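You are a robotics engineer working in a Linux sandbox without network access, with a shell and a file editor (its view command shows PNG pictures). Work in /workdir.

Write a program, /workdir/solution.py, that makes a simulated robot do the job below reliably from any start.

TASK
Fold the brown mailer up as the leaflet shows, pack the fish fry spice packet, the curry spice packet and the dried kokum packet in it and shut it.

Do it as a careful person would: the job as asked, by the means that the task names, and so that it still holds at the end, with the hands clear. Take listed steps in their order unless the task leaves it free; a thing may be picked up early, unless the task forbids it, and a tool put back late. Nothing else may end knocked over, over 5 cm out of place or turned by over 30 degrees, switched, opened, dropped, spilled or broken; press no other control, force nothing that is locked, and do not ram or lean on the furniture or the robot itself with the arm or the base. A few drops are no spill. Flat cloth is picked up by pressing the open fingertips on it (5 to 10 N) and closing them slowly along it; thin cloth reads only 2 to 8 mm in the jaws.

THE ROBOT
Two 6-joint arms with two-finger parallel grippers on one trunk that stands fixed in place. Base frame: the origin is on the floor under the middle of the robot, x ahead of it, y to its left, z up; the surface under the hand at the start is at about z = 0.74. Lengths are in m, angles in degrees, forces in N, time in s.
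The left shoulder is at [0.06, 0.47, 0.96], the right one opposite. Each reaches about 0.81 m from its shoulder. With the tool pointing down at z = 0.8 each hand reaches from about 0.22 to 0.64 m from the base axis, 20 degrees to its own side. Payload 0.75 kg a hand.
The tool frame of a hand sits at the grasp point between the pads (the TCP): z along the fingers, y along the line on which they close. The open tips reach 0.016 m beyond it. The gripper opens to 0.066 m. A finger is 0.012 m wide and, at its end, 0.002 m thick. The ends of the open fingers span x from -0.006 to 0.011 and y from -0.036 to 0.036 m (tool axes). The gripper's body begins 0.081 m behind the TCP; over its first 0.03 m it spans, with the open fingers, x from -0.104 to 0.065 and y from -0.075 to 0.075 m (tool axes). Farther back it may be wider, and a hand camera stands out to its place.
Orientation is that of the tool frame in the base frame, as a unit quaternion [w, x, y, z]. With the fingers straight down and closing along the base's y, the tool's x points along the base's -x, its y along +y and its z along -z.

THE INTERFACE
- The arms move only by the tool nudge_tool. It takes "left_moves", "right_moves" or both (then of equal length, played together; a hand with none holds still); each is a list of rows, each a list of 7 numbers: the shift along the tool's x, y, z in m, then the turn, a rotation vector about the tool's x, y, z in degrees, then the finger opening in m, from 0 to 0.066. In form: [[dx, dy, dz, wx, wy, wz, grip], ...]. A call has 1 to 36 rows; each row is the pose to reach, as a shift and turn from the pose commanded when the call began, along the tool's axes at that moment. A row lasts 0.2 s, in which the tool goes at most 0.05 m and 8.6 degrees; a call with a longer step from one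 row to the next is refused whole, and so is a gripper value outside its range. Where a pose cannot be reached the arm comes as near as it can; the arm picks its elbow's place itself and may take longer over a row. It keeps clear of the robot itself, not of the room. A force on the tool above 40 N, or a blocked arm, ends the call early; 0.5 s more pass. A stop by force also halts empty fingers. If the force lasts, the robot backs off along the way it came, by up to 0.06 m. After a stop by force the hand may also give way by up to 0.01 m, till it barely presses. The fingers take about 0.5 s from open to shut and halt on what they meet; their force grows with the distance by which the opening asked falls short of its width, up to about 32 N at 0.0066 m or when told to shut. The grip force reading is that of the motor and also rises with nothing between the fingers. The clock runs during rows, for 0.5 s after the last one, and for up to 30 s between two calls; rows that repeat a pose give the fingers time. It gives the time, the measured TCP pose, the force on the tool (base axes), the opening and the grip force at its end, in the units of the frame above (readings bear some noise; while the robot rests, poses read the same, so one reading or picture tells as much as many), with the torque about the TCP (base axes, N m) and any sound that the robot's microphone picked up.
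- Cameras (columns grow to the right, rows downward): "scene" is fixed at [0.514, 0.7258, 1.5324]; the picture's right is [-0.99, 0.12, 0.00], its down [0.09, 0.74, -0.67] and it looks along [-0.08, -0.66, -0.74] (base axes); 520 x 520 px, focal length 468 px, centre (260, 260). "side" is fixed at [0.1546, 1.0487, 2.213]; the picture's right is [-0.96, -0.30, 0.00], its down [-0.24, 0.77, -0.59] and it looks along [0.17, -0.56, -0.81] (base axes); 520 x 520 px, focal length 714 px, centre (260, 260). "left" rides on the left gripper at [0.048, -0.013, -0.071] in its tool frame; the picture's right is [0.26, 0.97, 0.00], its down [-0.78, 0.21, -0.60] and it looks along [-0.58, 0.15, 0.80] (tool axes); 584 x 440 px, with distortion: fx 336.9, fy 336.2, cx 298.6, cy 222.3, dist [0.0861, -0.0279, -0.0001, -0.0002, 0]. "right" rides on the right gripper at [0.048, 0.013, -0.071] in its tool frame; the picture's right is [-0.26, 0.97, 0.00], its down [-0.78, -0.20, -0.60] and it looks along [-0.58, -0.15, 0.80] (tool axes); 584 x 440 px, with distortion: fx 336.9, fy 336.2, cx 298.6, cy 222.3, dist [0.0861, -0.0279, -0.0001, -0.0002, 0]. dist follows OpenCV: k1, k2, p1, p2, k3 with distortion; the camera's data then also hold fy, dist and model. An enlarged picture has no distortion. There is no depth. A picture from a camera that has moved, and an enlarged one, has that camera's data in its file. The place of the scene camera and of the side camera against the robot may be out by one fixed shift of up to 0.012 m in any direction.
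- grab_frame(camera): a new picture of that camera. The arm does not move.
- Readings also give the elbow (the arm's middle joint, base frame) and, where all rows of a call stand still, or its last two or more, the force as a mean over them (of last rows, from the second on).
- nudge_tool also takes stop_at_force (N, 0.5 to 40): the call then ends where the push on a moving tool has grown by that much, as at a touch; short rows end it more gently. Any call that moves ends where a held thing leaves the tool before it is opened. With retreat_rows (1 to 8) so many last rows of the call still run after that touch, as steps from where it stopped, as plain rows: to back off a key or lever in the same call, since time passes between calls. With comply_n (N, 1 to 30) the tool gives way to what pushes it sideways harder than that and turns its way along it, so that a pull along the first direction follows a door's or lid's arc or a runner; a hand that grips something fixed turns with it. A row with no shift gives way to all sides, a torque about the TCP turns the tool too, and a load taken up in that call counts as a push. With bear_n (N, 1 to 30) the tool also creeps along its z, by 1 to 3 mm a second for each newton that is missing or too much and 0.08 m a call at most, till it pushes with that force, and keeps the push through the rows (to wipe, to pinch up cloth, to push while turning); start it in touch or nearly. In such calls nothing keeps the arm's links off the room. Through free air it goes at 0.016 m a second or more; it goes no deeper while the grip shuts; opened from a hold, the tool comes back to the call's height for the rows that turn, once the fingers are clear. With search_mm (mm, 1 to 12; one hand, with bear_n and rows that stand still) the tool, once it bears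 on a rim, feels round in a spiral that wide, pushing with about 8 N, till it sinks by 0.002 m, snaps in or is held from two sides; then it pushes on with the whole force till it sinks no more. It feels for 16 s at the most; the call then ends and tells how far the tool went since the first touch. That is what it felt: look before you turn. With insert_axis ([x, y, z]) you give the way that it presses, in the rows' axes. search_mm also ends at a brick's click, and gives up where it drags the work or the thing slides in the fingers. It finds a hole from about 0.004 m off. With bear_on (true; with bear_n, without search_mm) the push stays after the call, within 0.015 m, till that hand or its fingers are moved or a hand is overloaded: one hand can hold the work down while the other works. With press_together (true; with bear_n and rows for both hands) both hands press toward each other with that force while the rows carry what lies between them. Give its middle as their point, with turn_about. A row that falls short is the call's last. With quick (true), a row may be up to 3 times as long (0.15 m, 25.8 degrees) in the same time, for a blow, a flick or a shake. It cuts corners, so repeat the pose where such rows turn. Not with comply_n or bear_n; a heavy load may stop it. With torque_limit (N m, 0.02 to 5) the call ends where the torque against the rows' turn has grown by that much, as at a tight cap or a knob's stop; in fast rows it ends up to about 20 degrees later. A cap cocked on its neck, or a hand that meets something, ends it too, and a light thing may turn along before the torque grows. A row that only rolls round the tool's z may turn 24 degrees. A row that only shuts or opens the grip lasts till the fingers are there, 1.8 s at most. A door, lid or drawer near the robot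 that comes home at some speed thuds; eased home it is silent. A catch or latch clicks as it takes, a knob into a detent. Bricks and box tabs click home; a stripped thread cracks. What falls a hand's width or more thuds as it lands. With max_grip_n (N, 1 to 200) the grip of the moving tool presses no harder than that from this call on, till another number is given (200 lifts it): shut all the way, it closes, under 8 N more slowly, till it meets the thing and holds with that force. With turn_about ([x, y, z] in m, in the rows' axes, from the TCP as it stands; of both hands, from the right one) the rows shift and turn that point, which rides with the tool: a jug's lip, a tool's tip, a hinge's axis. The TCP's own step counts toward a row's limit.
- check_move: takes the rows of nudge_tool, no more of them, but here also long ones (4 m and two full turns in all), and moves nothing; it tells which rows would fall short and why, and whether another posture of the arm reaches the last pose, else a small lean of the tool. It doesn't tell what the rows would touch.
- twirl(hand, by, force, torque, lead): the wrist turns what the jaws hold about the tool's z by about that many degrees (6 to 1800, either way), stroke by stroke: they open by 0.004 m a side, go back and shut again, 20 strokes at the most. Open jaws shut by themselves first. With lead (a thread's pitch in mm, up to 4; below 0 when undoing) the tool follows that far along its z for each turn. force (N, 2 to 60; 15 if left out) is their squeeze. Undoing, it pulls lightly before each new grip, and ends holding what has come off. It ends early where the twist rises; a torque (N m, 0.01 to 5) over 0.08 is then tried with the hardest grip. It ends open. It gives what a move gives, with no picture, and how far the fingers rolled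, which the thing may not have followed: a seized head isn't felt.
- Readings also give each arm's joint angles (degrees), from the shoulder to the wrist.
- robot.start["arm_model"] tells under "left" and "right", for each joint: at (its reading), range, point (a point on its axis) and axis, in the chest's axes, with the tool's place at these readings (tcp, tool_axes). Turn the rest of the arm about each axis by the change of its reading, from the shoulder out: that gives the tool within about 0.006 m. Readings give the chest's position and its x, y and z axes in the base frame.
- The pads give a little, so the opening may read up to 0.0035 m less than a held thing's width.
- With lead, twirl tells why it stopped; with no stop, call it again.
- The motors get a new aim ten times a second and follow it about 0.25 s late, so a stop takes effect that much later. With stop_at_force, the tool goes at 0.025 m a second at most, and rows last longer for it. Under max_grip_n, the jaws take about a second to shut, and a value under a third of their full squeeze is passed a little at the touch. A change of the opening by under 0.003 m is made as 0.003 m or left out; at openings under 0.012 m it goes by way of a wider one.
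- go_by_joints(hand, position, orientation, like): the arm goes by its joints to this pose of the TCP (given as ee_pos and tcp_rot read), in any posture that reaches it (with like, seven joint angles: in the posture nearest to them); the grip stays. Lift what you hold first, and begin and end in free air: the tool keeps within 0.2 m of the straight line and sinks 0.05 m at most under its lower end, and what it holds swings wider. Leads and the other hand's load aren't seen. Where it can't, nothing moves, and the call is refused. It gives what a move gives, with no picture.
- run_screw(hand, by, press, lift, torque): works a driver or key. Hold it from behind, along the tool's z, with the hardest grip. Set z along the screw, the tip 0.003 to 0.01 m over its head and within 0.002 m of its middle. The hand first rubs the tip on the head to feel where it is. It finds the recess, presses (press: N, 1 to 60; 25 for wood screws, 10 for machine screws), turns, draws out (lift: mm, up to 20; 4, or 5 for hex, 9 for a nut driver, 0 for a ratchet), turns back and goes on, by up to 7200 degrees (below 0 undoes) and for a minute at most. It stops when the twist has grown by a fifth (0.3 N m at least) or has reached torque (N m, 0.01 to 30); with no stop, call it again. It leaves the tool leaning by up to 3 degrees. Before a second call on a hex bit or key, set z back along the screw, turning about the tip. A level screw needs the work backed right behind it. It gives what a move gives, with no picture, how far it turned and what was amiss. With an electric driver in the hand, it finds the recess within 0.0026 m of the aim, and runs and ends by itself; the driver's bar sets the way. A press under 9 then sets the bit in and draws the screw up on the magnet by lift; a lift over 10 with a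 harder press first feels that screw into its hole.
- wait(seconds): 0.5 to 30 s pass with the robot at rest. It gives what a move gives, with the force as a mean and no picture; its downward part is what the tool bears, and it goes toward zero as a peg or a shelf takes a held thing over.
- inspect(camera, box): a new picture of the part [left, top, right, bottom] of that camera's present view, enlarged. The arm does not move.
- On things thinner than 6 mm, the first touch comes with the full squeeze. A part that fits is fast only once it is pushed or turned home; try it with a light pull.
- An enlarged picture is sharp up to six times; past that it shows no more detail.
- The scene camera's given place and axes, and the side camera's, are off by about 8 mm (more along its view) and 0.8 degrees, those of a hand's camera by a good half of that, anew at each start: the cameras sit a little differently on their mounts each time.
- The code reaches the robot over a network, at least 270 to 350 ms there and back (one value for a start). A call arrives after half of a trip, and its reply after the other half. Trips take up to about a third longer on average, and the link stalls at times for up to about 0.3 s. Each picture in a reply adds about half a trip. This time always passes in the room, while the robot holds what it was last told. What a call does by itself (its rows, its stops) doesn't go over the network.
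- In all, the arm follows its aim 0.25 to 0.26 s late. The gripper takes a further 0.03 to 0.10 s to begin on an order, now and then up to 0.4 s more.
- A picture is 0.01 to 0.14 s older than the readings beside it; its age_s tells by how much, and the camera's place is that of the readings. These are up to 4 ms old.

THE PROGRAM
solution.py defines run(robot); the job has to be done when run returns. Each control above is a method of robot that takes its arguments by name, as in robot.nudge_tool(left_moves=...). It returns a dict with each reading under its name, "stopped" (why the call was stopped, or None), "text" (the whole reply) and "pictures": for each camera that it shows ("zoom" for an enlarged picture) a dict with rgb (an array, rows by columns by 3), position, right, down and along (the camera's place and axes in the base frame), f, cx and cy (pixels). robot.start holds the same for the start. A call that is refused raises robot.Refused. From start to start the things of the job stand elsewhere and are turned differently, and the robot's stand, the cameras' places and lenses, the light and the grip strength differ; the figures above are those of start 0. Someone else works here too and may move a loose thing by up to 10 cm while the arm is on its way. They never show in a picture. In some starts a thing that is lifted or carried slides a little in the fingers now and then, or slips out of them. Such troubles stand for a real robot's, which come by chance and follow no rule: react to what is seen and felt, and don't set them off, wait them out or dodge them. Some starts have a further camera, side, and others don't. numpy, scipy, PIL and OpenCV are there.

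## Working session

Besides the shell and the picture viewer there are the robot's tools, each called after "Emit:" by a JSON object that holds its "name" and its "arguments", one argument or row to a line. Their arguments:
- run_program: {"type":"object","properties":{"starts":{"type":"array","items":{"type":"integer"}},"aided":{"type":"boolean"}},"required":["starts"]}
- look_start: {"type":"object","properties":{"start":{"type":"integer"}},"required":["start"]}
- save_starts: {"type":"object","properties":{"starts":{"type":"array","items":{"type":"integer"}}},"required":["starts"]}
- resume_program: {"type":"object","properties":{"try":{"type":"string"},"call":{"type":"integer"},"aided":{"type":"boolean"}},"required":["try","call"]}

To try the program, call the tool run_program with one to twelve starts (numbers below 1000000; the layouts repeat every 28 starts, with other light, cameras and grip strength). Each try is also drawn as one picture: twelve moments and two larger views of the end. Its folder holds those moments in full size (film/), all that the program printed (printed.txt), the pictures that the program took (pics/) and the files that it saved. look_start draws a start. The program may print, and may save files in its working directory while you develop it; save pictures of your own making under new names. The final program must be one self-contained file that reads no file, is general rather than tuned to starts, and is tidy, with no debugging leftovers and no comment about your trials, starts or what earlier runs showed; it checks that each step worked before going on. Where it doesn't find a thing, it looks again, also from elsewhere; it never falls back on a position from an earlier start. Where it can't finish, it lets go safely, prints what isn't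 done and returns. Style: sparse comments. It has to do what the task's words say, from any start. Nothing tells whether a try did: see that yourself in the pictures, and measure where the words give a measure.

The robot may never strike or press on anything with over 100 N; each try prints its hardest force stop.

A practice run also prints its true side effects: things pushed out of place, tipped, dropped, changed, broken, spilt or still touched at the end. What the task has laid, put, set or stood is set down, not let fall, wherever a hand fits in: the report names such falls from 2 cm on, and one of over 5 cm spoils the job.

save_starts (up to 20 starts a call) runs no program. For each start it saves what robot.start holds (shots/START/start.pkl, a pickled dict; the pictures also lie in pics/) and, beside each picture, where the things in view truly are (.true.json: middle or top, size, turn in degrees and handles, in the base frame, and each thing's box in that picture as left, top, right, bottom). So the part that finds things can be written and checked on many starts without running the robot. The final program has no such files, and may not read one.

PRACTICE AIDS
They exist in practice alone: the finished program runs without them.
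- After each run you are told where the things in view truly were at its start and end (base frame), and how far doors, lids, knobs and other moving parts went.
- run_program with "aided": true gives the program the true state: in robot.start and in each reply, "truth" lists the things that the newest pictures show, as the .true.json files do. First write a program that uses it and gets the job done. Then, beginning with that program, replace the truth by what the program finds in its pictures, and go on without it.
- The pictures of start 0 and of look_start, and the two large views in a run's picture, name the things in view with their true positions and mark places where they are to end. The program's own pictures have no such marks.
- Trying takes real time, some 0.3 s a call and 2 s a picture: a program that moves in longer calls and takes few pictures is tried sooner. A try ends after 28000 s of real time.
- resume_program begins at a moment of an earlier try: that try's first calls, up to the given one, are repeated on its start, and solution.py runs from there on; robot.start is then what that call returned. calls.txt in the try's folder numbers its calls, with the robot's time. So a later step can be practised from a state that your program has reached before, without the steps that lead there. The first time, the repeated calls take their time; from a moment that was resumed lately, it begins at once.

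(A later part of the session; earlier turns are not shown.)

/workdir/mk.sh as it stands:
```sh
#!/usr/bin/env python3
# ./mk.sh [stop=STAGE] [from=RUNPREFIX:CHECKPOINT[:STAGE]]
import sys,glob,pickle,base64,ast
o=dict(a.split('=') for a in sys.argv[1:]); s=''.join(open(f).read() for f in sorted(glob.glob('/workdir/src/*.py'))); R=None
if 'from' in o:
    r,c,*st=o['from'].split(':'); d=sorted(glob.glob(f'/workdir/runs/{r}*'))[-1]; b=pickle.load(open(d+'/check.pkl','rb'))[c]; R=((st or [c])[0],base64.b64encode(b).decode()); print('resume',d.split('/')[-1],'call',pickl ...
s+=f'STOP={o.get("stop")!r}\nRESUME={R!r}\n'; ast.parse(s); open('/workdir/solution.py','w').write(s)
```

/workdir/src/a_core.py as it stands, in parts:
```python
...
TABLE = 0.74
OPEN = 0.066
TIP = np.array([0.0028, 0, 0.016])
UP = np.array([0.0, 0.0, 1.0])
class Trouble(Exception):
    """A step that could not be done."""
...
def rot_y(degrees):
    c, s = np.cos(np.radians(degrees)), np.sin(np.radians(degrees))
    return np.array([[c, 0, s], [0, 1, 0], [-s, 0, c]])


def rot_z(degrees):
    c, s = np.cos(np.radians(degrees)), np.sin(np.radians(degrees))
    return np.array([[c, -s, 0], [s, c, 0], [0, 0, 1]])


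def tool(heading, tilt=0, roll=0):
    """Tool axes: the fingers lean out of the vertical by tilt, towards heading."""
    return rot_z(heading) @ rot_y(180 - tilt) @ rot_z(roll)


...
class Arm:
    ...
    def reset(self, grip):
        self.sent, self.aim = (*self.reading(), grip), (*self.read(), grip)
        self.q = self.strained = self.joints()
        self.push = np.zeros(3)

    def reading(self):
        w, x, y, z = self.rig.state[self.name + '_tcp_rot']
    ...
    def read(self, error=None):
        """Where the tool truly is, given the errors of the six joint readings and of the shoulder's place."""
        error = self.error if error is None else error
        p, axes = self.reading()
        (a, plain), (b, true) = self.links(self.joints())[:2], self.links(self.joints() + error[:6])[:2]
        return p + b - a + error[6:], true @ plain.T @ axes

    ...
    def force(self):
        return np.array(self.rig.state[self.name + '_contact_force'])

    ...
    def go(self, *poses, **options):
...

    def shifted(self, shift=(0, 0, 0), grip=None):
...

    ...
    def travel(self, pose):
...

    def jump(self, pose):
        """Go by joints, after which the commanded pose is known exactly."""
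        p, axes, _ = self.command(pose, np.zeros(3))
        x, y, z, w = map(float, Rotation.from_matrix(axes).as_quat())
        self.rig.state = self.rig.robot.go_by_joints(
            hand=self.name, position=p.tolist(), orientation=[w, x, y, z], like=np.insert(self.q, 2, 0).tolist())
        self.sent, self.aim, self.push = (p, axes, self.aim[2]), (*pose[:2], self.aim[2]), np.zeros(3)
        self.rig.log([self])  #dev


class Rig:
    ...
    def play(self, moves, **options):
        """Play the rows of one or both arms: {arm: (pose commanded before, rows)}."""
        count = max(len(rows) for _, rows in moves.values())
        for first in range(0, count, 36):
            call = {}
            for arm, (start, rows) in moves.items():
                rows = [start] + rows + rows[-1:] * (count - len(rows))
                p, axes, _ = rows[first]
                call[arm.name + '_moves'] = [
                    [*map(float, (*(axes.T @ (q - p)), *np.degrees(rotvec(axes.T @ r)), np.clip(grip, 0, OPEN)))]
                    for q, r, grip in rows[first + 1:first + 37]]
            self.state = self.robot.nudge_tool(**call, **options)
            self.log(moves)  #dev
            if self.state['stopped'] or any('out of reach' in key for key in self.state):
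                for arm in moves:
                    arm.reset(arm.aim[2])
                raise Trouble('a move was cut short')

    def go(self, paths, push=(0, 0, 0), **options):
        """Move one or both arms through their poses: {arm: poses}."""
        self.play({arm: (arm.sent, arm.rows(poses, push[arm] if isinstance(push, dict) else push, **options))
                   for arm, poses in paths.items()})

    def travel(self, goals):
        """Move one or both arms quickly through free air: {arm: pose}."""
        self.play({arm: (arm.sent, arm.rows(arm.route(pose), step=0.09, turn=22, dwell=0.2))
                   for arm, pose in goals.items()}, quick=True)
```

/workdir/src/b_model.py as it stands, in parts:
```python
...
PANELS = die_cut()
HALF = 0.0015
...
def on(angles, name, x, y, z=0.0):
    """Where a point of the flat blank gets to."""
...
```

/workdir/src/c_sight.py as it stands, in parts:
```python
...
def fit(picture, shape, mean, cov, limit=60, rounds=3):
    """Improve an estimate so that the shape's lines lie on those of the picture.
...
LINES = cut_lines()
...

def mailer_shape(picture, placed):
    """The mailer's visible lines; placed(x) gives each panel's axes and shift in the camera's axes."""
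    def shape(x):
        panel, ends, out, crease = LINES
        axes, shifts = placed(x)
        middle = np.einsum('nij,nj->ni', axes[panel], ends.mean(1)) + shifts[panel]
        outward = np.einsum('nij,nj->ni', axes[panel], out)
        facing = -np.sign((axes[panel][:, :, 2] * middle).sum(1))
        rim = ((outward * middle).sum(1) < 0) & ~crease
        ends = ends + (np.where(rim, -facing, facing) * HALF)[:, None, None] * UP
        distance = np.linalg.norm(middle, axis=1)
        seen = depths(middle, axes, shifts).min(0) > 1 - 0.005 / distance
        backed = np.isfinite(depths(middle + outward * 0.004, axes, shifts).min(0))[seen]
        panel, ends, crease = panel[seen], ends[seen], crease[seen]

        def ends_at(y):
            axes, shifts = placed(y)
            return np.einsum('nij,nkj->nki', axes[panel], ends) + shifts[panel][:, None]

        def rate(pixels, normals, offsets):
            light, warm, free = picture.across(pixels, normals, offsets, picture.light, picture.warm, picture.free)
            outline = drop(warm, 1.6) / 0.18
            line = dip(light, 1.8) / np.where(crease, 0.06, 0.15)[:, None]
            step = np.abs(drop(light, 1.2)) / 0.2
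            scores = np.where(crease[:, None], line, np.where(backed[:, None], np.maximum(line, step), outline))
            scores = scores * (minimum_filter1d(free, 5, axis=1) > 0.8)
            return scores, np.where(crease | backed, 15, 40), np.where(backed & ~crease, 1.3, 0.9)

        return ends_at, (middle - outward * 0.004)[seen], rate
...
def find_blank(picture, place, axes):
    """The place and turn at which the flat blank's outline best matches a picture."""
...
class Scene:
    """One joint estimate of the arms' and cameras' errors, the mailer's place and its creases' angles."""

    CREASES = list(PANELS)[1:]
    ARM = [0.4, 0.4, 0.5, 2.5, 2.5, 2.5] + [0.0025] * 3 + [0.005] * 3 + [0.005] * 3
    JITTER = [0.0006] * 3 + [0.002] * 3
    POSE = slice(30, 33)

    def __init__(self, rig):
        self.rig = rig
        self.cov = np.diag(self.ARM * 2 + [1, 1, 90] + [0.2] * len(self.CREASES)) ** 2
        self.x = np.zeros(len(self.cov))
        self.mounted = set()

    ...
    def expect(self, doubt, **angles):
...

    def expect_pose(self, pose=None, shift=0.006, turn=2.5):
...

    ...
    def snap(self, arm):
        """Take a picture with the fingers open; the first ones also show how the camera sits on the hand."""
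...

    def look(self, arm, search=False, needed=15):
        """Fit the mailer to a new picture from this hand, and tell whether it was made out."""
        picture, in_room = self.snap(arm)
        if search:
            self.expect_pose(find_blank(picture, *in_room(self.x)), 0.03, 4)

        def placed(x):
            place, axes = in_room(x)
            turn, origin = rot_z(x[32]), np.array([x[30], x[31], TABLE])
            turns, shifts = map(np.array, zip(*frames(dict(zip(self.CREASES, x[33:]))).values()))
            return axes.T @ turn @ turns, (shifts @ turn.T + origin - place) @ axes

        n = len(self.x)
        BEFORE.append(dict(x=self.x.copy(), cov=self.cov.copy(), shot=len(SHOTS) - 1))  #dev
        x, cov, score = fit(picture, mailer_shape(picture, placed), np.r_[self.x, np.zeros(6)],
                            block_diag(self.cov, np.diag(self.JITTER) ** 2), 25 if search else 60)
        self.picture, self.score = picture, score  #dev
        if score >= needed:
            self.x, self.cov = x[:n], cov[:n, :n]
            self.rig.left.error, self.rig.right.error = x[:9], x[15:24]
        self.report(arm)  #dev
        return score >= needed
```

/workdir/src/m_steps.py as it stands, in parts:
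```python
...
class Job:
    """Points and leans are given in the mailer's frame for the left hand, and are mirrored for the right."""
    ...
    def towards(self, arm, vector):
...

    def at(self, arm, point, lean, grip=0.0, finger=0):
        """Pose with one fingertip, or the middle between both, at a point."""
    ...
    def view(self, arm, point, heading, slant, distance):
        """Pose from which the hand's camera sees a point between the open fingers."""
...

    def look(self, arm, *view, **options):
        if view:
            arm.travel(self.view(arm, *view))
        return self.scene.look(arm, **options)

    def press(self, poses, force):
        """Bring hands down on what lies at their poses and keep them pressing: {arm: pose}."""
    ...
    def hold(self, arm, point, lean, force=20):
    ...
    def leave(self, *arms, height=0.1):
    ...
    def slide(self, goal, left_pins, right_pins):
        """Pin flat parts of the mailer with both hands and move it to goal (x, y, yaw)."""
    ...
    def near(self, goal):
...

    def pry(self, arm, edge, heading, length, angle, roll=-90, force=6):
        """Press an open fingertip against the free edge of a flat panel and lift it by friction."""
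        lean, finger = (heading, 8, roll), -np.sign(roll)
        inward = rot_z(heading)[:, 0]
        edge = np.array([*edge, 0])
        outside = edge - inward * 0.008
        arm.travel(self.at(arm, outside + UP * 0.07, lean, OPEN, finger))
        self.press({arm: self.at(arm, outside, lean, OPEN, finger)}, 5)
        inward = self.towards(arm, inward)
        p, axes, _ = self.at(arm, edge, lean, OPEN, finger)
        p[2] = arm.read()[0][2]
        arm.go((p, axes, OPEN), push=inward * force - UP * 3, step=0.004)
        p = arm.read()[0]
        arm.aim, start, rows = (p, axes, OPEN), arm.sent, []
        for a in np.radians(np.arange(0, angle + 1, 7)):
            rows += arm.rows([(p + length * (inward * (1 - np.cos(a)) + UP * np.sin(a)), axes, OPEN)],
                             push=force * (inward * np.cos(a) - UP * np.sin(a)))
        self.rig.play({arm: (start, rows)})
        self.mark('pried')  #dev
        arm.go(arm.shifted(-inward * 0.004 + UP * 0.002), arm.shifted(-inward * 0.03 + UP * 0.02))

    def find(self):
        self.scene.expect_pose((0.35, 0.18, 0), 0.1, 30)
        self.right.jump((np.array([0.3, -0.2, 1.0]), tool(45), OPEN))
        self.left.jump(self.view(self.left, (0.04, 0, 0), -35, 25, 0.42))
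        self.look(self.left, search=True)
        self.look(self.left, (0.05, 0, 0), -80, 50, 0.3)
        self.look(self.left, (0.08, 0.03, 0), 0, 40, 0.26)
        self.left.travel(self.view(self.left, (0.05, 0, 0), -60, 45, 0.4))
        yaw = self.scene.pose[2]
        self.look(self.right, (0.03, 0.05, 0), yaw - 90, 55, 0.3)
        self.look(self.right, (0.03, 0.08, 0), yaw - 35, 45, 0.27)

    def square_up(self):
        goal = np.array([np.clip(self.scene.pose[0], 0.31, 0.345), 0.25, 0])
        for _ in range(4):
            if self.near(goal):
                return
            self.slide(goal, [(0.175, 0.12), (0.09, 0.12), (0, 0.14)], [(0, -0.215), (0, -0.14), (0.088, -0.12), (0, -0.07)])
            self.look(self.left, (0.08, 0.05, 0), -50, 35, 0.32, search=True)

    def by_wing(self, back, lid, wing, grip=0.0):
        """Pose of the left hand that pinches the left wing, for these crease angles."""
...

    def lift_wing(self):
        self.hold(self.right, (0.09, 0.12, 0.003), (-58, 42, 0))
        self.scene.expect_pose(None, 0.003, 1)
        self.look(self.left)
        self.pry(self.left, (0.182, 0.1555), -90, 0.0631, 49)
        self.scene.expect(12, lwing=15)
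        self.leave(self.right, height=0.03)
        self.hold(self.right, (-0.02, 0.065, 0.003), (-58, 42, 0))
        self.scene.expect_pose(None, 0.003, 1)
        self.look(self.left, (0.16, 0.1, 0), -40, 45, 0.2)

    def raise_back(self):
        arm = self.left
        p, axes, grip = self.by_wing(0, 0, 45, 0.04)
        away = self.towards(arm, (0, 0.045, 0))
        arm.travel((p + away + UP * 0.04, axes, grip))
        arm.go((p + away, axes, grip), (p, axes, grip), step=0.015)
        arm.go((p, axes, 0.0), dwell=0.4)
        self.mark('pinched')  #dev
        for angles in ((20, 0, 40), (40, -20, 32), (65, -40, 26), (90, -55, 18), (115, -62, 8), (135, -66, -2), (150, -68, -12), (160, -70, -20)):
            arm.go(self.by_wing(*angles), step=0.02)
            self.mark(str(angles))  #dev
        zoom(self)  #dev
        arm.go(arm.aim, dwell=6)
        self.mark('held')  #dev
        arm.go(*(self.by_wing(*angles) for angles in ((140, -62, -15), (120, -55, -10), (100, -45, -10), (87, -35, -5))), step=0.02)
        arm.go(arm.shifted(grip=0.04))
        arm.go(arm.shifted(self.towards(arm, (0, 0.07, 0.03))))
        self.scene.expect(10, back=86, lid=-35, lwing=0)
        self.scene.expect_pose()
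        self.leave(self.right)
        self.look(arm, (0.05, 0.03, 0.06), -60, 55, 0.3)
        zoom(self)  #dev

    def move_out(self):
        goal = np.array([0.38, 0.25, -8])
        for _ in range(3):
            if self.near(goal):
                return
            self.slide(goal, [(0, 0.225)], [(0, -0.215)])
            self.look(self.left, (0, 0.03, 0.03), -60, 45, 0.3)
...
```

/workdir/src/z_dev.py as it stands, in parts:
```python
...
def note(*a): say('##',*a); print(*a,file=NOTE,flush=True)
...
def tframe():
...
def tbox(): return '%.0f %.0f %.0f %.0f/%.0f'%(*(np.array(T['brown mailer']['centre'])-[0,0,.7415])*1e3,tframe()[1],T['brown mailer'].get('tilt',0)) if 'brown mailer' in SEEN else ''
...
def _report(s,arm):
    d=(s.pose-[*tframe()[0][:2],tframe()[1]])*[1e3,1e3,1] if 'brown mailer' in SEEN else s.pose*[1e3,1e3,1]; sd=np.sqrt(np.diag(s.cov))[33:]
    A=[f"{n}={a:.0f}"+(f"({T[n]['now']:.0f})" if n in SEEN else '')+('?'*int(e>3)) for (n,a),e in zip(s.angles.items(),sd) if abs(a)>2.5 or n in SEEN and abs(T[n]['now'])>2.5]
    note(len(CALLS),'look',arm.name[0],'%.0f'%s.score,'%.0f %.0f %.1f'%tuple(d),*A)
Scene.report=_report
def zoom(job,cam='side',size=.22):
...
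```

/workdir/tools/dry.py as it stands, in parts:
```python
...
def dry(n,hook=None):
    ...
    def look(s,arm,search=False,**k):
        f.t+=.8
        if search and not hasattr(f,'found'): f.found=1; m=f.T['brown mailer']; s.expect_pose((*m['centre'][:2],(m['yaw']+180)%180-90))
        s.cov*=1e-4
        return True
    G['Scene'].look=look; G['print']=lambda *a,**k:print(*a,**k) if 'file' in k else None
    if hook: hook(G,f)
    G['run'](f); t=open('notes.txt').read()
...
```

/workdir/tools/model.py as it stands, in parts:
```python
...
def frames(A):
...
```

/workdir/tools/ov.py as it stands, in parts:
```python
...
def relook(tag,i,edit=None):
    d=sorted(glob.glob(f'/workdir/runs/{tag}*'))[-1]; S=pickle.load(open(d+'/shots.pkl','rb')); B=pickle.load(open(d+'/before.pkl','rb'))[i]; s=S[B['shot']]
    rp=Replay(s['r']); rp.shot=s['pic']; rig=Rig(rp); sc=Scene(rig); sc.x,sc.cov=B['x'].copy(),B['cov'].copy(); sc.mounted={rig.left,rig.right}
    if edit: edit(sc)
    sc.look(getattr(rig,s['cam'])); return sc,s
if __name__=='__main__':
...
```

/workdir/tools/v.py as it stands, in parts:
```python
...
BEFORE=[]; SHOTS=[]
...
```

View /workdir/view/m1.png

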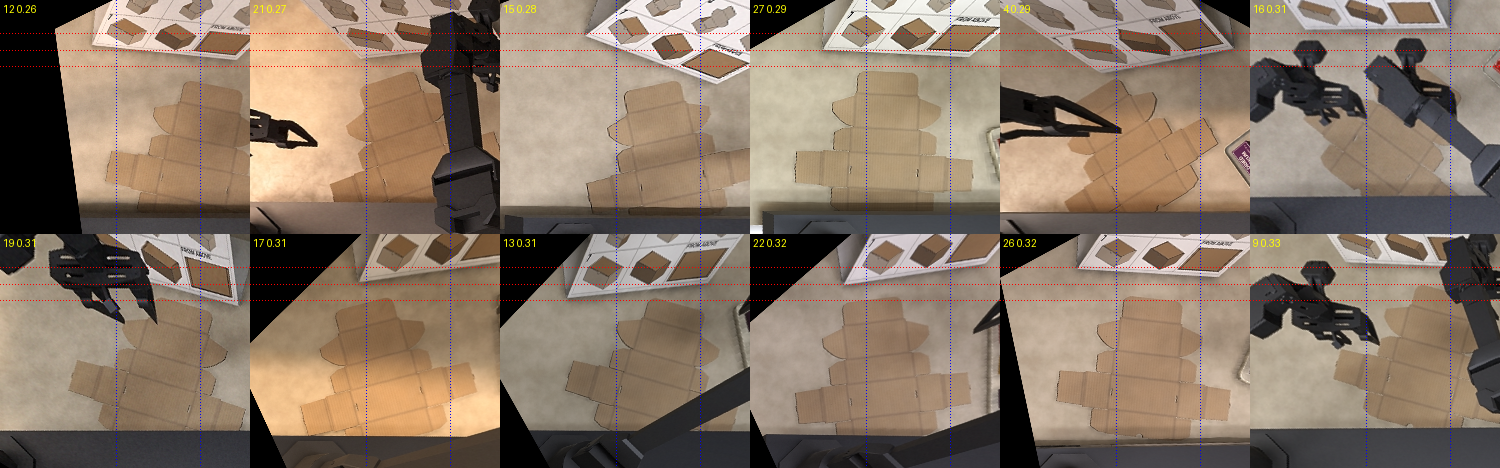

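```bash
cd /workdir && python3 - <<'E'
s=open('src/a_core.py').read()
s=s.replace('''            if self.state['stopped'] or any('out of reach' in key for key in self.state):
                for arm in moves:
                    arm.reset(arm.aim[2])
                raise Trouble('a move was cut short')
''','''            for arm in moves:
                arm.unsure |= any(key.startswith(arm.name + ' hand out of reach') for key in self.state)
            if self.state['stopped']:
                for arm in moves:
                    arm.reset(arm.aim[2])
                raise Trouble('a move was cut short')
''')
s=s.replace('''        self.push = np.zeros(3)

    def reading''','''        self.push, self.unsure = np.zeros(3), True

    def reading''')
s=s.replace('''        self.rig.log([self])  #dev
''','''        self.unsure = False
        self.rig.log([self])  #dev
''')
s=s.replace('''                   for arm, pose in goals.items()}, quick=True)
''','''                   for arm, pose in goals.items()}, quick=True)
        for arm in goals:
            if arm.unsure:
                arm.jump(arm.aim)
''')
open('src/a_core.py','w').write(s)

s=open('src/c_sight.py').read()
s=s.replace('''def mailer_shape(picture, placed):
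    """The mailer's visible lines; placed(x) gives each panel's axes and shift in the camera's axes."""
    def shape(x):
        panel, ends, out, crease = LINES
''','''def mailer_shape(picture, placed, angles):
    """The mailer's visible lines; placed(x) gives each panel's axes and shift in the camera's axes."""
    def shape(x):
        panel, ends, out, crease = LINES
        bend = np.clip(np.r_[0, angles(x)][panel], -100, 100) * crease
''')
s=s.replace('''        ends = ends + (np.where(rim, -facing, facing) * HALF)[:, None, None] * UP
''','''        mitre = UP - out * np.tan(np.radians(bend / 2))[:, None]
        ends = ends + (np.where(rim, -facing, facing)[:, None] * HALF * mitre)[:, None]
''')
s=s.replace("panel, ends, crease = panel[seen], ends[seen], crease[seen]","panel, ends, crease, bent = panel[seen], ends[seen], crease[seen], np.abs(bend[seen, None]) > 20")
s=s.replace('''            scores = np.where(crease[:, None], line, np.where(backed[:, None], np.maximum(line, step), outline))
''','''            scores = np.where(crease[:, None], np.where(bent, 0.5 * line + 1.5 * step, line),
                              np.where(backed[:, None], np.maximum(line, step), outline))
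''')
a=s.index('    def look(self, arm, search')
s=s[:a]+'''    def loosen(self):
        """Allow for the mailer having shifted and its raised panels having settled."""
        raised = [on(self.angles, name, *np.mean(PANELS[name][3], 0))[2] > 0.004 for name in self.CREASES]
        self.cov += np.diag(np.r_[np.zeros(30), 0.003, 0.003, 1, 3 * np.array(raised)]) ** 2

    def look(self, arm, search=False, needed=15, **guesses):
        """Fit the mailer to a new picture from this hand, and tell whether it was made out.

        Guesses give for some creases a row of angles to start from; the best fit counts.
        """
        picture, in_room = self.snap(arm)
        if search:
            self.expect_pose(find_blank(picture, *in_room(self.x)), 0.03, 4)

        def placed(x):
            place, axes = in_room(x)
            turn, origin = rot_z(x[32]), np.array([x[30], x[31], TABLE])
            turns, shifts = map(np.array, zip(*frames(dict(zip(self.CREASES, x[33:]))).values()))
            return axes.T @ turn @ turns, (shifts @ turn.T + origin - place) @ axes

        n, fits = len(self.x), []
        BEFORE.append(dict(x=self.x.copy(), cov=self.cov.copy(), shot=len(SHOTS) - 1, guesses=guesses))  #dev
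        for angles in zip(*guesses.values()) if guesses else [()]:
            self.expect(9, **dict(zip(guesses, angles)))
            fits.append(fit(picture, mailer_shape(picture, placed, lambda x: x[33:n]), np.r_[self.x, np.zeros(6)],
                            block_diag(self.cov, np.diag(self.JITTER) ** 2), 25 if search else 60))
            fits[-1] += (getattr(picture, 'shown', None),)  #dev
        self.scores = [round(f[2]) for f in fits]  #dev
        x, cov, score = max(fits, key=lambda result: result[2])[:3]
        self.picture, self.score, picture.shown = picture, score, max(fits, key=lambda result: result[2])[3]  #dev
        if score >= needed:
            self.x, self.cov = x[:n], cov[:n, :n]
            self.rig.left.error, self.rig.right.error = x[:9], x[15:24]
        self.report(arm)  #dev
        return score >= needed
'''
s=s.replace("JITTER = [0.0006] * 3 + [0.002] * 3","JITTER = [0.0008] * 3 + [0.003] * 3")
open('src/c_sight.py','w').write(s)
s=open('src/z_dev.py').read()
s=s.replace("'%.0f'%s.score,","'/'.join(map(str,s.scores)),")
open('src/z_dev.py','w').write(s)
s=open('tools/ov.py').read()
s=s.replace("sc.look(getattr(rig,s['cam']));","sc.look(getattr(rig,s['cam']),**B.get('guesses',{}));")
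open('tools/ov.py','w').write(s)

s=open('src/m_steps.py').read()
s=s.replace('''    def look(self, arm, *view, **options):
        if view:
            arm.travel(self.view(arm, *view))
''','''    def look(self, arm, *view, still=False, **options):
        if view:
            arm.travel(self.view(arm, *view))
        if not still:
            self.scene.loosen()
''')
s=s.replace("-80, 50, 0.3)","-80, 50, 0.3, still=True)").replace("0, 40, 0.26)","0, 40, 0.26, still=True)").replace("55, 0.3)\n        self.look(self.right, (0.03, 0.08, 0), yaw - 35, 45, 0.27)","55, 0.3, still=True)\n        self.look(self.right, (0.03, 0.08, 0), yaw - 35, 45, 0.27, still=True)")
s=s.replace("force=6):","force=7):").replace("outside = edge - inward * 0.008","outside = edge - inward * 0.006")
s=s.replace("self.press({arm: self.at(arm, outside, lean, OPEN, finger)}, 5)","self.press({arm: self.at(arm, outside, lean, OPEN, finger)}, 4)")
s=s.replace("arm.go((p, axes, OPEN), push=inward * force - UP * 3, step=0.004)","arm.go((p, axes, OPEN), push=inward * 11 - UP, step=0.003, dwell=0.4)")
s=s.replace("np.clip(self.scene.pose[0], 0.31, 0.345)","np.clip(self.scene.pose[0] - 0.02, 0.295, 0.34)")
a=s.index('    def lift_wing(self')
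s=s[:a]+'''    def lift_wing(self):
        self.hold(self.right, (0.09, 0.12, 0.003), (-58, 42, 0))
        self.look(self.left)
        self.pry(self.left, (0.182, 0.1555), -90, 0.0631, 49)
        self.leave(self.right, height=0.03)
        self.hold(self.right, (max(-0.01, 0.305 - self.scene.pose[0]), 0.05, 0.003), (-50, 42, 0))
        self.look(self.left, (0.16, 0.1, 0), -40, 45, 0.2, lwing=(0, 20))

    def swing_lid(self, stations, dwell):
        """Take the lid by its left wing and lead it through stations (back wall, lid, wing); pause at the farthest."""
        arm = self.left
        p, axes, grip = self.by_wing(*stations[0], 0.04)
        away = self.towards(arm, (0, 0.045, 0))
        arm.travel((p + away + UP * 0.04, axes, grip))
        arm.go((p + away, axes, grip), (p, axes, grip), step=0.015)
        arm.go((p, axes, 0.0), dwell=0.4)
        self.mark('pinched')  #dev
        farthest = np.argmax(stations, 0)[0] + 1
        arm.go(*(self.by_wing(*angles) for angles in stations[1:farthest]), step=0.02, dwell=dwell)
        self.mark('farthest')  #dev
        arm.go(*(self.by_wing(*angles) for angles in stations[farthest:]), step=0.02)
        arm.go(arm.shifted(grip=0.04))
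        arm.go(arm.shifted(self.towards(arm, (0, 0.07, 0.03))))

    def raise_back(self):
        self.swing_lid([(0, 0, 45), (20, 7, 40), (45, 7, 30), (70, 3, 20), (100, -10, 10), (70, -5, 15), (50, -3, 20)], 2)
        self.leave(self.right)
        self.scene.expect(8, lid=-3, lwing=10)
        self.look(self.left, (0.06, 0.03, 0.04), -60, 50, 0.32, back=(0, 25, 45))

    def move_out(self):
        goal = np.array([0.38, 0.25, -8])
        for _ in range(3):
            if self.near(goal):
                return
            self.slide(goal, [(0, 0.225)], [(0, -0.215)])
            self.look(self.left, (0.04, 0.03, 0.04), -60, 50, 0.32)

    def set_back(self):
        self.hold(self.right, (-0.028, 0.06, 0.003), (-62, 45, 0))
        self.look(self.left)
        now = self.scene.angles
        self.swing_lid([(now['back'], now['lid'], 22), (75, -5, 15), (92, -12, 10), (112, -30, 5), (132, -48, 0), (158, -68, -10),
                        (135, -58, -10), (110, -48, -10), (84, -35, -5)], 8)
        self.leave(self.right, height=0.04)
        self.scene.expect(10, lid=-30, lwing=0, rwing=-5, lbe=-12, rbe=-12)
        self.look(self.left, (0.04, 0.03, 0.05), -60, 55, 0.32, back=(45, 65, 82))
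        zoom(self)  #dev

    def pushing(self, arm, angles, name, edge, depth, lean, grip=0.0, finger=0, aside=0):
        """Pose in which a finger's flank bears on a panel's free edge, or its tip on the panel's outer face."""
        axes, shift = frames(angles)[name]
        heading, tilt, roll = lean
        flank = tool(heading, tilt - 20)[:, 2]
        way = flank if flank @ axes[:, 2] < 0 else axes @ rot_z(heading)[:, 0]
        tip = axes @ [*edge, -HALF] + shift + depth * way - 0.004 * tool(heading, tilt + 90)[:, 2]
        return self.at(arm, tip, rot_y(-aside) @ tool(*lean), grip, finger)

    def raise_front(self):
        arm = self.left
        self.hold(self.right, (0.025, 0.088, 0.003), (-88, 45, 0))
        self.look(arm, (-0.06, 0.03, 0), -60, 40, 0.26)
        self.pry(arm, (-0.125, 0.05), 0, 0.0735, 63)
        self.look(arm, (-0.06, 0.03, 0), -60, 40, 0.26, front=(0, 25))
        now = self.scene.angles['front']
        path = [self.pushing(arm, {'front': a}, 'front', (-0.125, 0.04), 0.014, (0, np.interp(a, (50, 135), (3, 28)), 0))
                for a in np.linspace(now, 140, 12)]
        start = path[0][0] + self.towards(arm, (-0.012, 0, 0))
        arm.travel((start + UP * 0.06, *path[0][1:]))
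        arm.go((start, *path[0][1:]))
        arm.go(*path, step=0.015, dwell=6)
        self.mark('front held')  #dev
        arm.go(*path[:3:-1], (path[4][0] + self.towards(arm, (-0.01, 0, 0.06)), *path[4][1:]), step=0.02)
        self.leave(self.right, height=0.002)
        self.right.go(self.right.shifted(-0.12 * self.right.aim[1][:, 2]))
        self.look(arm, (-0.01, 0.03, 0.04), -70, 50, 0.3, front=(30, 55, 80))

    def hold_front(self):
        arm, lean = self.right, (-90, 45, 0)
        p, axes, grip = self.at(arm, on(self.scene.angles, 'front', -0.107, 0.04), lean, 0.05)
        arm.travel((p - 0.05 * axes[:, 2], axes, grip))
        arm.go((p, axes, grip))
        pose = self.at(arm, (-0.0515, 0.04, 0.056), lean)
        arm.go(pose, step=0.004, dwell=0.6)
        arm.go(pose, push=-UP * 8)
        self.scene.expect(3, front=88)
        self.scene.expect_pose()
        self.look(self.left, (0, 0.07, 0.03), -80, 50, 0.27)

    def fold_ear(self, arm, end):
        """Push an ear (end: 1 back, -1 front) round with one finger and pinch it flat against its wall."""
        def pose(angle, radius, gap):
            c, s = np.cos(np.radians(angle)), np.sin(np.radians(angle))
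            inside = radius * s - 0.004 * c
            return self.at(arm, (end * (0.0515 - inside), 0.1 + radius * c + 0.004 * s, 0.014), (-90, 50, 0),
                           max(0, inside + gap), -end)

        path = [pose(a, 0.03, 0.014) for a in (-40, -10, 20, 45, 70, 90, 110)] + [pose(135, 0.025, 0.008)]
        p, axes, _ = self.at(arm, (end * 0.05, 0.084, 0.014), (-90, 50, 0))
        out = self.towards(arm, (0, 0.05, 0.02))
        arm.travel((path[0][0] + out, *path[0][1:]))
        arm.go(*path, step=0.012)
        self.mark('ear round')  #dev
        arm.go((p, axes, 0.0), step=0.006, dwell=1)
        self.mark('ear pinched')  #dev
        arm.go(*path[:4:-1], (path[5][0] + out, *path[5][1:]), step=0.012)
        self.mark('ear free')  #dev

    def left_ears(self):
        for end, name in ((1, 'lbe'), (-1, 'lfe')):
            self.fold_ear(self.left, end)
            self.look(self.left, (0, 0.09, 0.03), -90, 40, 0.25, **{name: (0, 50, 75, 100)})
        zoom(self)  #dev

    def roll(self, arm, stations):
        """Poses that lead the inner wall through stations (outer wall, knee, tilt, opening)."""
        return [self.pushing(arm, {'lout': out, 'ltop': knee / 2, 'lin': knee / 2}, 'lin', (-0.018, 0.2555), 0.024,
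                             (-90, tilt, -90), grip, -1, 6) for out, knee, tilt, grip in stations]

    def left_side(self):
        arm = self.left
        self.look(arm, (0, 0.17, 0), -80, 35, 0.27)
        self.pry(arm, (-0.026, 0.2555), -90, 0.0757, 70)
        self.look(arm, (0, 0.17, 0), -60, 40, 0.27, ltop=(0, 12), lin=(0, 12))
        path = self.roll(arm, [(0, 26, 30, 0), (0, 40, 30, 0), (0, 55, 30, 0), (25, 60, 30, 0), (50, 60, 25, 0.02), (70, 65, 15, 0.05),
                               (85, 80, 5, OPEN), (90, 100, 0, OPEN), (90, 120, 0, 0.056), (90, 140, 0, 0.044), (90, 160, 0, 0.028)])
        start = path[0][0] + self.towards(arm, (0, 0.012, 0.002))
        arm.travel((start + UP * 0.06, *path[0][1:]))
        arm.go((start, *path[0][1:]))
        for pose in path:
            arm.go(pose, step=0.012)
            self.mark('roll')  #dev
        zoom(self)  #dev
        arm.go(self.at(arm, (-0.018, 0.1, 0.024), rot_y(-6) @ tool(-90, 0, -90)), step=0.004, dwell=1)
        self.mark('clicked')  #dev
        zoom(self)  #dev

    STAGES = (find, square_up, lift_wing, raise_back, move_out, set_back, raise_front, hold_front, left_ears, left_side)
'''
open('src/m_steps.py','w').write(s)
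s=open('tools/dry.py').read()
s=s.replace("        s.cov*=1e-4\n","        s.cov*=1e-4\n        for a,v in k.items():\n            if a in s.CREASES: s.expect(1,**{a:v[-1]})\n")
open('tools/dry.py','w').write(s)
E
./mk.sh && python3 tools/dry.py all; grep LEAN /tmp/dry/log.txt | head; python3 tools/ov.py 022_start23 -2 -1
```

```text
0 111 calls 240 s  6x LEAN right 4.5 45.0 [0.33 0.2  0.75]
4 111 calls 241 s  3x LEAN right 1.0 46.0 [0.3  0.2  0.75]
11 111 calls 244 s  6x LEAN right 2.0 46.0 [0.31 0.2  0.75]
LEAN right 0.5 45.0 [0.3  0.2  0.75]
LEAN right 1.0 46.0 [0.3  0.2  0.75]
LEAN right 1.0 46.0 [0.3  0.2  0.75]
54 104 [0.3326 0.2449 1.7646] {'back': 78, 'lid': -30, 'lwing': 9}
62 19 [ 0.3734  0.2539 -2.4204] {'back': 82, 'lid': -35, 'lwing': 4}
```

Emit:
{"name": "run_program", "arguments": {
  "starts": [23,4],
  "aided": true
}}

```text
start 23: the program ran to its end; ended at 246 s after 136 calls; force stops 0; side effects: none; picture: runs/023_start23/film.png
truly, at the start (base frame, m): brown mailer middle [0.397, 0.313, 0.741], turned -111.0 degrees; fish fry spice packet middle [0.327, -0.259, 0.752], turned 6.0 degrees; brown mailer inside top [0.4, 0.312, 0.743], turned -111.0 degrees; curry spice packet middle [0.322, -0.164, 0.752], turned -1.0 degrees; dried kokum packet middle [0.317, -0.069, 0.752], turned 5.0 degrees; narrow parcel tray middle [0.322, -0.164, 0.745], turned 3.0 degrees; brown mailer right front ear middle [0.272, 0.23, 0.741], turned to -0.0 degrees (shut 90.0, open 0.0); brown mailer right outer wall middle [0.347, 0.183, 0.741], turned to -0.0 degrees (shut 90.0, open 0.0); brown mailer right inner wall middle [0.319, 0.109, 0.741], turned to 0.0 degrees (shut 90.0, open 0.0); brown mailer front wall middle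 [0.315, 0.345, 0.741], turned to -0.0 degrees (shut 90.0, open 0.0); brown mailer right wall top middle [0.332, 0.145, 0.741], turned to 0.0 degrees (shut 90.0, open 0.0); brown mailer right back ear middle [0.434, 0.168, 0.741], turned to 0.0 degrees (shut 90.0, open 0.0); brown mailer back wall middle [0.479, 0.282, 0.741], turned to -0.0 degrees (shut 90.0, open 0.0); brown mailer left front ear middle [0.359, 0.459, 0.741], turned to -0.0 degrees (shut 90.0, open 0.0); brown mailer right lid wing middle [0.516, 0.141, 0.741], turned to 0.0 degrees (shut 90.0, open 0.0); brown mailer left outer wall middle [0.446, 0.444, 0.741], turned to -0.0 degrees (shut 90.0, open 0.0)
truly, at the end (base frame, m): brown mailer middle [0.384, 0.25, 0.741], turned -102.0 degrees; fish fry spice packet middle [0.327, -0.259, 0.752], turned 6.0 degrees; brown mailer inside top [0.388, 0.249, 0.743], turned -102.0 degrees; curry spice packet middle [0.322, -0.164, 0.752], turned -1.0 degrees; dried kokum packet middle [0.317, -0.069, 0.752], turned 5.0 degrees; brown mailer left outer wall middle [0.415, 0.387, 0.742], turned to 0.0 degrees (shut 90.0, open 0.0); brown mailer right front ear middle [0.274, 0.149, 0.742], turned to 0.1 degrees (shut 90.0, open 0.0); brown mailer front wall middle [0.299, 0.269, 0.742], turned to 0.0 degrees (shut 90.0, open 0.0); brown mailer left front ear middle [0.326, 0.388, 0.742], turned to 0.2 degrees (shut 90.0, open 0.0); brown mailer left back ear middle [0.478, 0.354, 0.773], turned to -19.7 degrees (shut 90.0, open 0.0); brown mailer left wall top middle [0.423, 0.426, 0.742], turned to -0.1 degrees (shut 90.0, open 0.0); brown mailer right outer wall middle [0.354, 0.113, 0.742], turned to 0.0 degrees (shut 90.0, open 0.0); brown mailer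 left inner wall middle [0.432, 0.464, 0.742], turned to 0.1 degrees (shut 90.0, open 0.0); brown mailer back wall middle [0.445, 0.237, 0.777], turned to 73.4 degrees (shut 90.0, open 0.0); brown mailer right wall top middle [0.346, 0.074, 0.742], turned to -0.1 degrees (shut 90.0, open 0.0); brown mailer left lid wing middle [0.516, 0.343, 0.844], turned to -2.4 degrees (shut 90.0, open 0.0)
truly, parts that move: brown mailer right front ear turns from 90 (shut) to 0 (open) degrees: -0 at the start, -0 to 0.1 on the way, 0.1 at the end; brown mailer right outer wall turns from 90 (shut) to 0 (open) degrees: -0 at the start, -0 to 0.1 on the way, 0 at the end; brown mailer right inner wall turns from 90 (shut) to 0 (open) degrees: 0 at the start, 0 to 0.2 on the way, 0.1 at the end; brown mailer front wall turns from 90 (shut) to 0 (open) degrees: -0 at the start, -0 to 0.3 on the way, 0 at the end; brown mailer right wall top turns from 90 (shut) to 0 (open) degrees: 0 at the start, -0.2 to 0 on the way, -0.1 at the end; brown mailer right back ear turns from 90 (shut) to 0 (open) degrees: 0 at the start, -38.2 to 0.1 on the way, -19.2 at the end; brown mailer back wall turns from 90 (shut) to 0 (open) degrees: -0 at the start, -0 to 150.6 on the way, 73.4 at the end; brown mailer left front ear turns from 90 (shut) to 0 (open) degrees: -0 at the start, -0 to 0.2 on the way, 0.2 at the end

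start 4: the program ran to its end; ended at 262 s after 146 calls; force stops 0; side effects: none; picture: runs/023_start4/film.png
truly, at the start (base frame, m): brown mailer middle [0.293, 0.215, 0.741], turned -60.0 degrees; fish fry spice packet middle [0.44, -0.294, 0.752], turned 39.0 degrees; brown mailer inside top [0.296, 0.217, 0.743], turned -60.0 degrees; curry spice packet middle [0.384, -0.217, 0.752], turned 32.0 degrees; dried kokum packet middle [0.328, -0.141, 0.752], turned 38.0 degrees; brown mailer right outer wall middle [0.362, 0.094, 0.741], turned to -0.0 degrees (shut 90.0, open 0.0); brown mailer right front ear middle [0.279, 0.066, 0.741], turned to -0.0 degrees (shut 90.0, open 0.0); brown mailer right wall top middle [0.382, 0.059, 0.741], turned to 0.0 degrees (shut 90.0, open 0.0); brown mailer right back ear middle [0.429, 0.152, 0.741], turned to 0.0 degrees (shut 90.0, open 0.0); brown mailer front wall middle [0.217, 0.172, 0.741], turned to -0.0 degrees (shut 90.0, open 0.0); brown mailer right inner wall middle [0.402, 0.026, 0.741], turned to 0.0 degrees (shut 90.0, open 0.0); narrow parcel tray middle [0.384, -0.217, 0.745], turned 36.0 degrees; brown mailer back wall middle [0.369, 0.259, 0.741], turned to -0.0 degrees (shut 90.0, open 0.0); brown mailer right lid wing middle [0.502, 0.199, 0.741], turned to 0.0 degrees (shut 90.0, open 0.0); brown mailer lid middle [0.444, 0.302, 0.741], turned to -0.0 degrees (shut 90.0, open 0.0); brown mailer left front ear middle [0.156, 0.279, 0.741], turned to -0.0 degrees (shut 90.0, open 0.0)
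truly, at the end (base frame, m): brown mailer middle [0.373, 0.222, 0.742], turned -97.0 degrees; fish fry spice packet middle [0.44, -0.294, 0.752], turned 39.0 degrees; brown mailer inside top [0.376, 0.221, 0.743], turned -97.0 degrees; curry spice packet middle [0.384, -0.217, 0.752], turned 32.0 degrees; dried kokum packet middle [0.328, -0.141, 0.752], turned 38.0 degrees; brown mailer left outer wall middle [0.39, 0.361, 0.742], turned to 0.2 degrees (shut 90.0, open 0.0); brown mailer front wall middle [0.285, 0.233, 0.742], turned to 0.1 degrees (shut 90.0, open 0.0); brown mailer left front ear middle [0.302, 0.354, 0.742], turned to 0.2 degrees (shut 90.0, open 0.0); brown mailer left wall top middle [0.395, 0.4, 0.742], turned to -0.1 degrees (shut 90.0, open 0.0); brown mailer right front ear middle [0.271, 0.111, 0.742], turned to 0.0 degrees (shut 90.0, open 0.0); brown mailer left back ear middle [0.474, 0.332, 0.742], turned to 0.1 degrees (shut 90.0, open 0.0); brown mailer left inner wall middle [0.4, 0.439, 0.742], turned to 0.1 degrees (shut 90.0, open 0.0); brown mailer right outer wall middle [0.355, 0.083, 0.742], turned to 0.0 degrees (shut 90.0, open 0.0); brown mailer back wall middle [0.46, 0.21, 0.742], turned to -0.0 degrees (shut 90.0, open 0.0); brown mailer right wall top middle [0.35, 0.043, 0.742], turned to -0.1 degrees (shut 90.0, open 0.0); brown mailer right back ear middle [0.443, 0.089, 0.742], turned to 0.2 degrees (shut 90.0, open 0.0)
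truly, parts that move: brown mailer right outer wall turns from 90 (shut) to 0 (open) degrees: -0 at the start, -0 to 0.2 on the way, 0 at the end; brown mailer right front ear turns from 90 (shut) to 0 (open) degrees: -0 at the start, -0 to -0 on the way, 0 at the end; brown mailer right wall top turns from 90 (shut) to 0 (open) degrees: 0 at the start, -0.2 to 0 on the way, -0.1 at the end; brown mailer right back ear turns from 90 (shut) to 0 (open) degrees: 0 at the start, -0.1 to 0.2 on the way, 0.2 at the end; brown mailer front wall turns from 90 (shut) to 0 (open) degrees: -0 at the start, -0 to 0.2 on the way, 0.1 at the end; brown mailer right inner wall turns from 90 (shut) to 0 (open) degrees: 0 at the start, 0 to 0.2 on the way, 0 at the end; brown mailer back wall turns from 90 (shut) to 0 (open) degrees: -0 at the start, -0 to 0.1 on the way, -0 at the end; brown mailer right lid wing turns from 90 (shut) to 0 (open) degrees: 0 at the start, 0 to 0.2 on the way, 0.1 at the end
```

```bash
cd /workdir; ./nt 023_start23 | sed -n '7,42p' | cut -c1-150; ./nt 023_start4 | sed -n '2,22p' | cut -c1-130
```

```text
fingers 49
10 look r 163 1 -1 .9
12 look r 180 1 0 .6
12 18s >> square_up
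19 look l 102 2 0 .2
19 32s >> lift_wing
23 look l 105 3 1 .2
28 pried | 333 252 0 0/0 lwing=53
35 look l 39/43 2 -0 -.2 lwing=23(23)
35 55s >> raise_back
38 pinched | 332 251 -1 0/0 lwing=44
39 farthest | 329 252 -1 1/0 back=90 lwing=11
45 look l 48/106/108 4 0 1.0 back=41(40) lwing=11?
45 75s >> move_out
52 look l 96 3 0 .1 back=38 lwing=17
52 89s >> set_back
56 look l 106 3 0 .0 back=37(38) lwing=17
59 pinched | 367 255 -1 -6/0 back=38 lwing=22
61 farthest | 365 256 -1 -5/0 back=151 lbe=-42 lid=-61 lwing=-11 rbe=-38 rwing=-23
67 look l 50/128/130 3 0 .4 back=81(80) lid=-32(-32) lbe=-24 lwing=7(-3)? rbe=-20(-19) rwing=-10(-11)
68 122s >> raise_front
73 look l 97 3 -0 .7 back=77(75) lid=-34(-32) lbe=-24 lwing=7? rbe=-20(-19)? rwing=-10(-11)
78 pried | 369 251 -1 -7/0 back=75 lbe=-21 rbe=-19 rwing=-14
81 look l 89/83 3 1 .4 back=77(75) lid=-34(-30) lbe=-24 lwing=7? rbe=-20(-19)? rwing=-12(-14)
85 front held | 369 251 -1 -7/0 back=75 lbe=-21 lid=-30 rbe=-19 rwing=-13
91 look l 124/109/101 2 1 .1 front=12 back=74(74) lid=-30(-30) lbe=-26 lwing=-4 rbe=-20(-19) rwing=-9(-9)
91 171s >> hold_front
97 look l 102 1 1 .2 front=85(0) back=75(74) lid=-31 lbe=-24 lwing=-3(-2)? rbe=-21(-19) rwing=-9
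97 182s >> left_ears
99 ear round | 376 248 -1 -9/0 back=74 lbe=-20 lwing=-2
100 ear pinched | 376 248 -1 -9/0 back=74 lbe=-20 lwing=-2
101 ear free | 384 250 -1 -12/0 lbe=-20 lwing=-2 rbe=-19
103 look l 9/9/1/12 -14 1 7.2 front=85(0)? back=75(73)? lid=-31? lbe=100? lwing=-3? rbe=-21(-19)? rwing=-9?
105 ear round | 384 250 -1 -12/0 back=73 lbe=-20 rbe=-19
106 ear pinched | 384 250 -1 -12/0 back=73 lbe=-20 rbe=-19
107 ear free | 384 250 -1 -12/0 back=73 lbe=-20 rbe=-19
0 0s >> find
fingers 46
3 look l 133 9 14 2.2
5 look l 127 10 9 1.0
7 look l 110 10 9 .8
fingers 41
10 look r 160 5 1 -.5
12 look r 146 5 1 -.7
12 16s >> square_up
20 look l 118 5 1 -.3
20 31s >> lift_wing
24 look l 130 5 1 -.3
30 pried | 288 247 0 1/0 lwing=8
37 look l 48/48 4 2 -1.0 lwing=8(8)
37 55s >> raise_back
40 pinched | 286 243 -1 1/0 lwing=7
41 farthest | 286 242 -1 1/0 
47 look l 56/48/3 14 2 -1.7 back=-7(0) lid=9(-0)
47 75s >> move_out
54 look l 107 5 2 -.5 back=-3 lid=4 lwing=4
62 look l 145 7 1 -1.0 lid=3 lwing=5
```

```bash
cd /workdir && f(){ grep -E "^($2) " runs/$1/log.txt | sed 's/  */ /g; s/\[ /[/g' | cut -c1-${3:-95}; echo; }; f 023_start23 "2[4-8]|7[4-9]"; f 023_start4 "2[1-3]|2[5-9]|30|3[89]|40" 200; f 022_start23 "2[67]"; f 020_start12 "59|60|61"
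```

```text
24 39s l [515 390 832] [0 4 2] F [-3 1 2] w65.6 | 330 251 0 1/0 
25 40s l [515 391 770] [0 4 2] F [1 -1 0] w65.6 | 330 251 0 1/0 
26 42s l [513 391 761] [-2 4 0] F [-2 0 6] w65.6 | 330 251 0 1/0 
27 43s l [517 377 763] [2 -4 3] F [3 10 -2] w65.9 | 332 252 0 0/0 
28 46s l [518 353 812] [0 -2 1] F [1 4 0] w65.9 | 333 252 0 0/0 lwing=53
74 134s l [271 312 831] [1 0 1] F [-2 2 1] w65.9 | 363 252 -1 -5/0 back=75 lid=-32 rbe=-19 rwin
75 135s l [269 313 770] [-1 1 2] F [0 0 2] w65.9 | 363 252 -1 -5/0 back=75 lid=-32 rbe=-19 rwin
76 136s l [266 315 761] [-4 3 0] F [-2 0 8] w65.9 | 363 252 -1 -5/0 back=75 lid=-32 rbe=-19 rwi
77 138s l [281 313 762] [5 2 2] F [-9 6 1] w65.9 | 368 251 -1 -7/0 back=75 lid=-31 rbe=-19 rwin
78 141s l [322 312 826] [1 2 -1] F [-1 1 0] w65.9 | 369 251 -1 -7/0 back=75 lbe=-21 rbe=-19 rwi
79 142s l [292 312 845] [1 0 -2] F [2 -2 -1] w65.9 | 369 251 -1 -7/0 back=75 lid=-30 rbe=-19 rw

21 33s r [384 121 850] [4 -1 3] F [0 -2 2] w0.0 | 286 246 0 2/0 
22 34s r [382 123 772] [3 1 4] F [-2 -5 2] w0.0 | 286 246 0 2/0 
23 36s r [380 118 761] [0 -4 1] F [3 7 24] w0.0 | 286 246 0 2/0 
25 38s l [473 383 831] [1 0 0] F [-4 1 1] w66.0 | 286 246 0 2/0 
26 40s l [472 385 771] [0 1 2] F [1 0 1] w66.0 | 286 246 0 2/0 
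27 41s l [469 385 759] [-3 1 -2] F [0 0 1] w66.0 | 286 246 0 2/0 
28 42s l [469 385 758] [-3 1 0] F [-2 1 7] w66.0 | 286 246 0 2/0 
29 44s l [474 376 761] [2 -1 2] F [1 11 0] w66.0 | 288 247 0 1/0 
30 46s l [467 341 805] [-7 -14 -3] F [-2 0 -3] w66.0 | 288 247 0 1/0 lwing=8
38 57s l [474 412 815] [0 -1 3] F [-3 -1 2] w40.1 | 287 243 -1 1/0 lwing=8
39 60s l [474 368 773] [0 0 1] F [3 0 -2] w40.1 | 287 243 -1 1/0 lwing=7
40 61s l [474 368 773] [0 0 1] F [3 1 -2] w0.0 | 286 243 -1 1/0 lwing=7

26 42s l [515 392 760] [-2 3 -1] F [-3 1 10] w65.6 | 334 250 0 1/0 
27 43s l [517 386 760] [-1 5 0] F [-7 9 10] w65.9 | 334 250 0 1/0 

59 89s l [493 386 761] [-3 1 -1] F [-1 1 6] w65.5 | 299 248 -1 0/0 
60 91s l [492 378 761] [-4 1 0] F [-2 10 9] w65.9 | 299 248 -1 0/0 
61 93s l [490 355 810] [-2 -1 1] F [4 5 2] w65.9 | 299 248 -1 0/0 lwing=49
```

```bash
cd /workdir && cat > src/x_exp.py <<'E'


def pry2(self, arm, name, edge, heading, length, angles, roll=-90, first=10, force=7, down=3, tilt=8, gap=.005, rebase=0, fine=0):
    lean, finger = (heading, tilt, roll), -np.sign(roll)
    inward = rot_z(heading)[:, 0]
    edge = np.array([*edge, 0])
    at = lambda back, up: self.at(arm, edge - inward * back + UP * up, lean, OPEN, finger)
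    arm.go(at(.02, .02)) if np.linalg.norm(arm.aim[0]-self.place(edge))<.08 else (arm.travel(at(.02, .07)), arm.go(at(.02, .02)))
    arm.go(at(gap + .005, .006), step=.008)
    arm.go(at(gap, 0), push=-UP * down, step=.003)
    for _ in range(2):
        low = arm.aim[0][2] - arm.read()[0][2]
        if low > .001: arm.go(arm.shifted(-UP * low), push=-UP * down)
    way = self.towards(arm, inward)
    tipz = lambda: (arm.read()[0] + arm.read()[1] @ (TIP + [0, finger * .033, 0]))
    t0 = tipz(); rel = lambda: ((rot_z(-self.scene.pose[2] - heading) @ (tipz() - t0)) * 1e3).round(1)
    short = max(0, (arm.aim[0] - arm.read()[0]) @ way)
    arm.go(arm.shifted(way * gap), push=way * first - UP * down, step=.003, dwell=.4)
    r1 = rel(), arm.force().round()
    p, axes, _ = arm.aim
    if rebase: p = arm.read()[0]; arm.aim = (p, axes, OPEN)
    start, rows, R = arm.sent, [], []
    for a in np.radians(angles):
        rows += arm.rows([(p + length * (way * (1 - np.cos(a)) + UP * np.sin(a)), axes, OPEN)], push=force * (way * np.cos(a) - UP * np.sin(a)))
        if fine: self.rig.play({arm: (start, rows)}); start, rows = arm.sent, []; R.append((rel(), T[name]['now']))
    if rows: self.rig.play({arm: (start, rows)})
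    note(name, first, force, down, tilt, rebase, 'short %.0f' % (short * 1e3), *r1, '->', rel(), T[name]['now'], '|', tbox(), *[f'{a}{b}' for a, b in R])
    arm.go(arm.shifted(-way * 0.004), arm.shifted(-way * 0.02 + UP * 0.005))
    self.scene.x[30:33] = self.gauge + [*tframe()[0][:2], tframe()[1]]


def exp(self):
    arm = self.left
    self.hold(self.right, (0.025, 0.088, 0.003), (-88, 45, 0))
    self.look(arm, (-0.06, 0.03, 0), -60, 40, 0.26)
    self.gauge = self.scene.pose - [*tframe()[0][:2], tframe()[1]]
    for k in (dict(fine=1), dict(), dict(force=10), dict(first=7, force=7), dict(tilt=0), dict(down=1.5)):
        pry2(self, arm, 'front', (-0.125, -0.035), 0, 0.0735, (0, 4, 9), roll=-90, **k)
    arm.go(arm.shifted(UP * .1))
    for k in (dict(fine=1), dict(), dict(force=5, first=8), dict(down=1.5, first=7)):
        pry2(self, arm, 'lin', (-0.026, 0.2555), -90, 0.0757, (0, 6, 14), **k)


Job.STAGES += (exp,)
E
./mk.sh from=023_start23:raise_front:exp
```

```text
resume 023_start23 call 68
```

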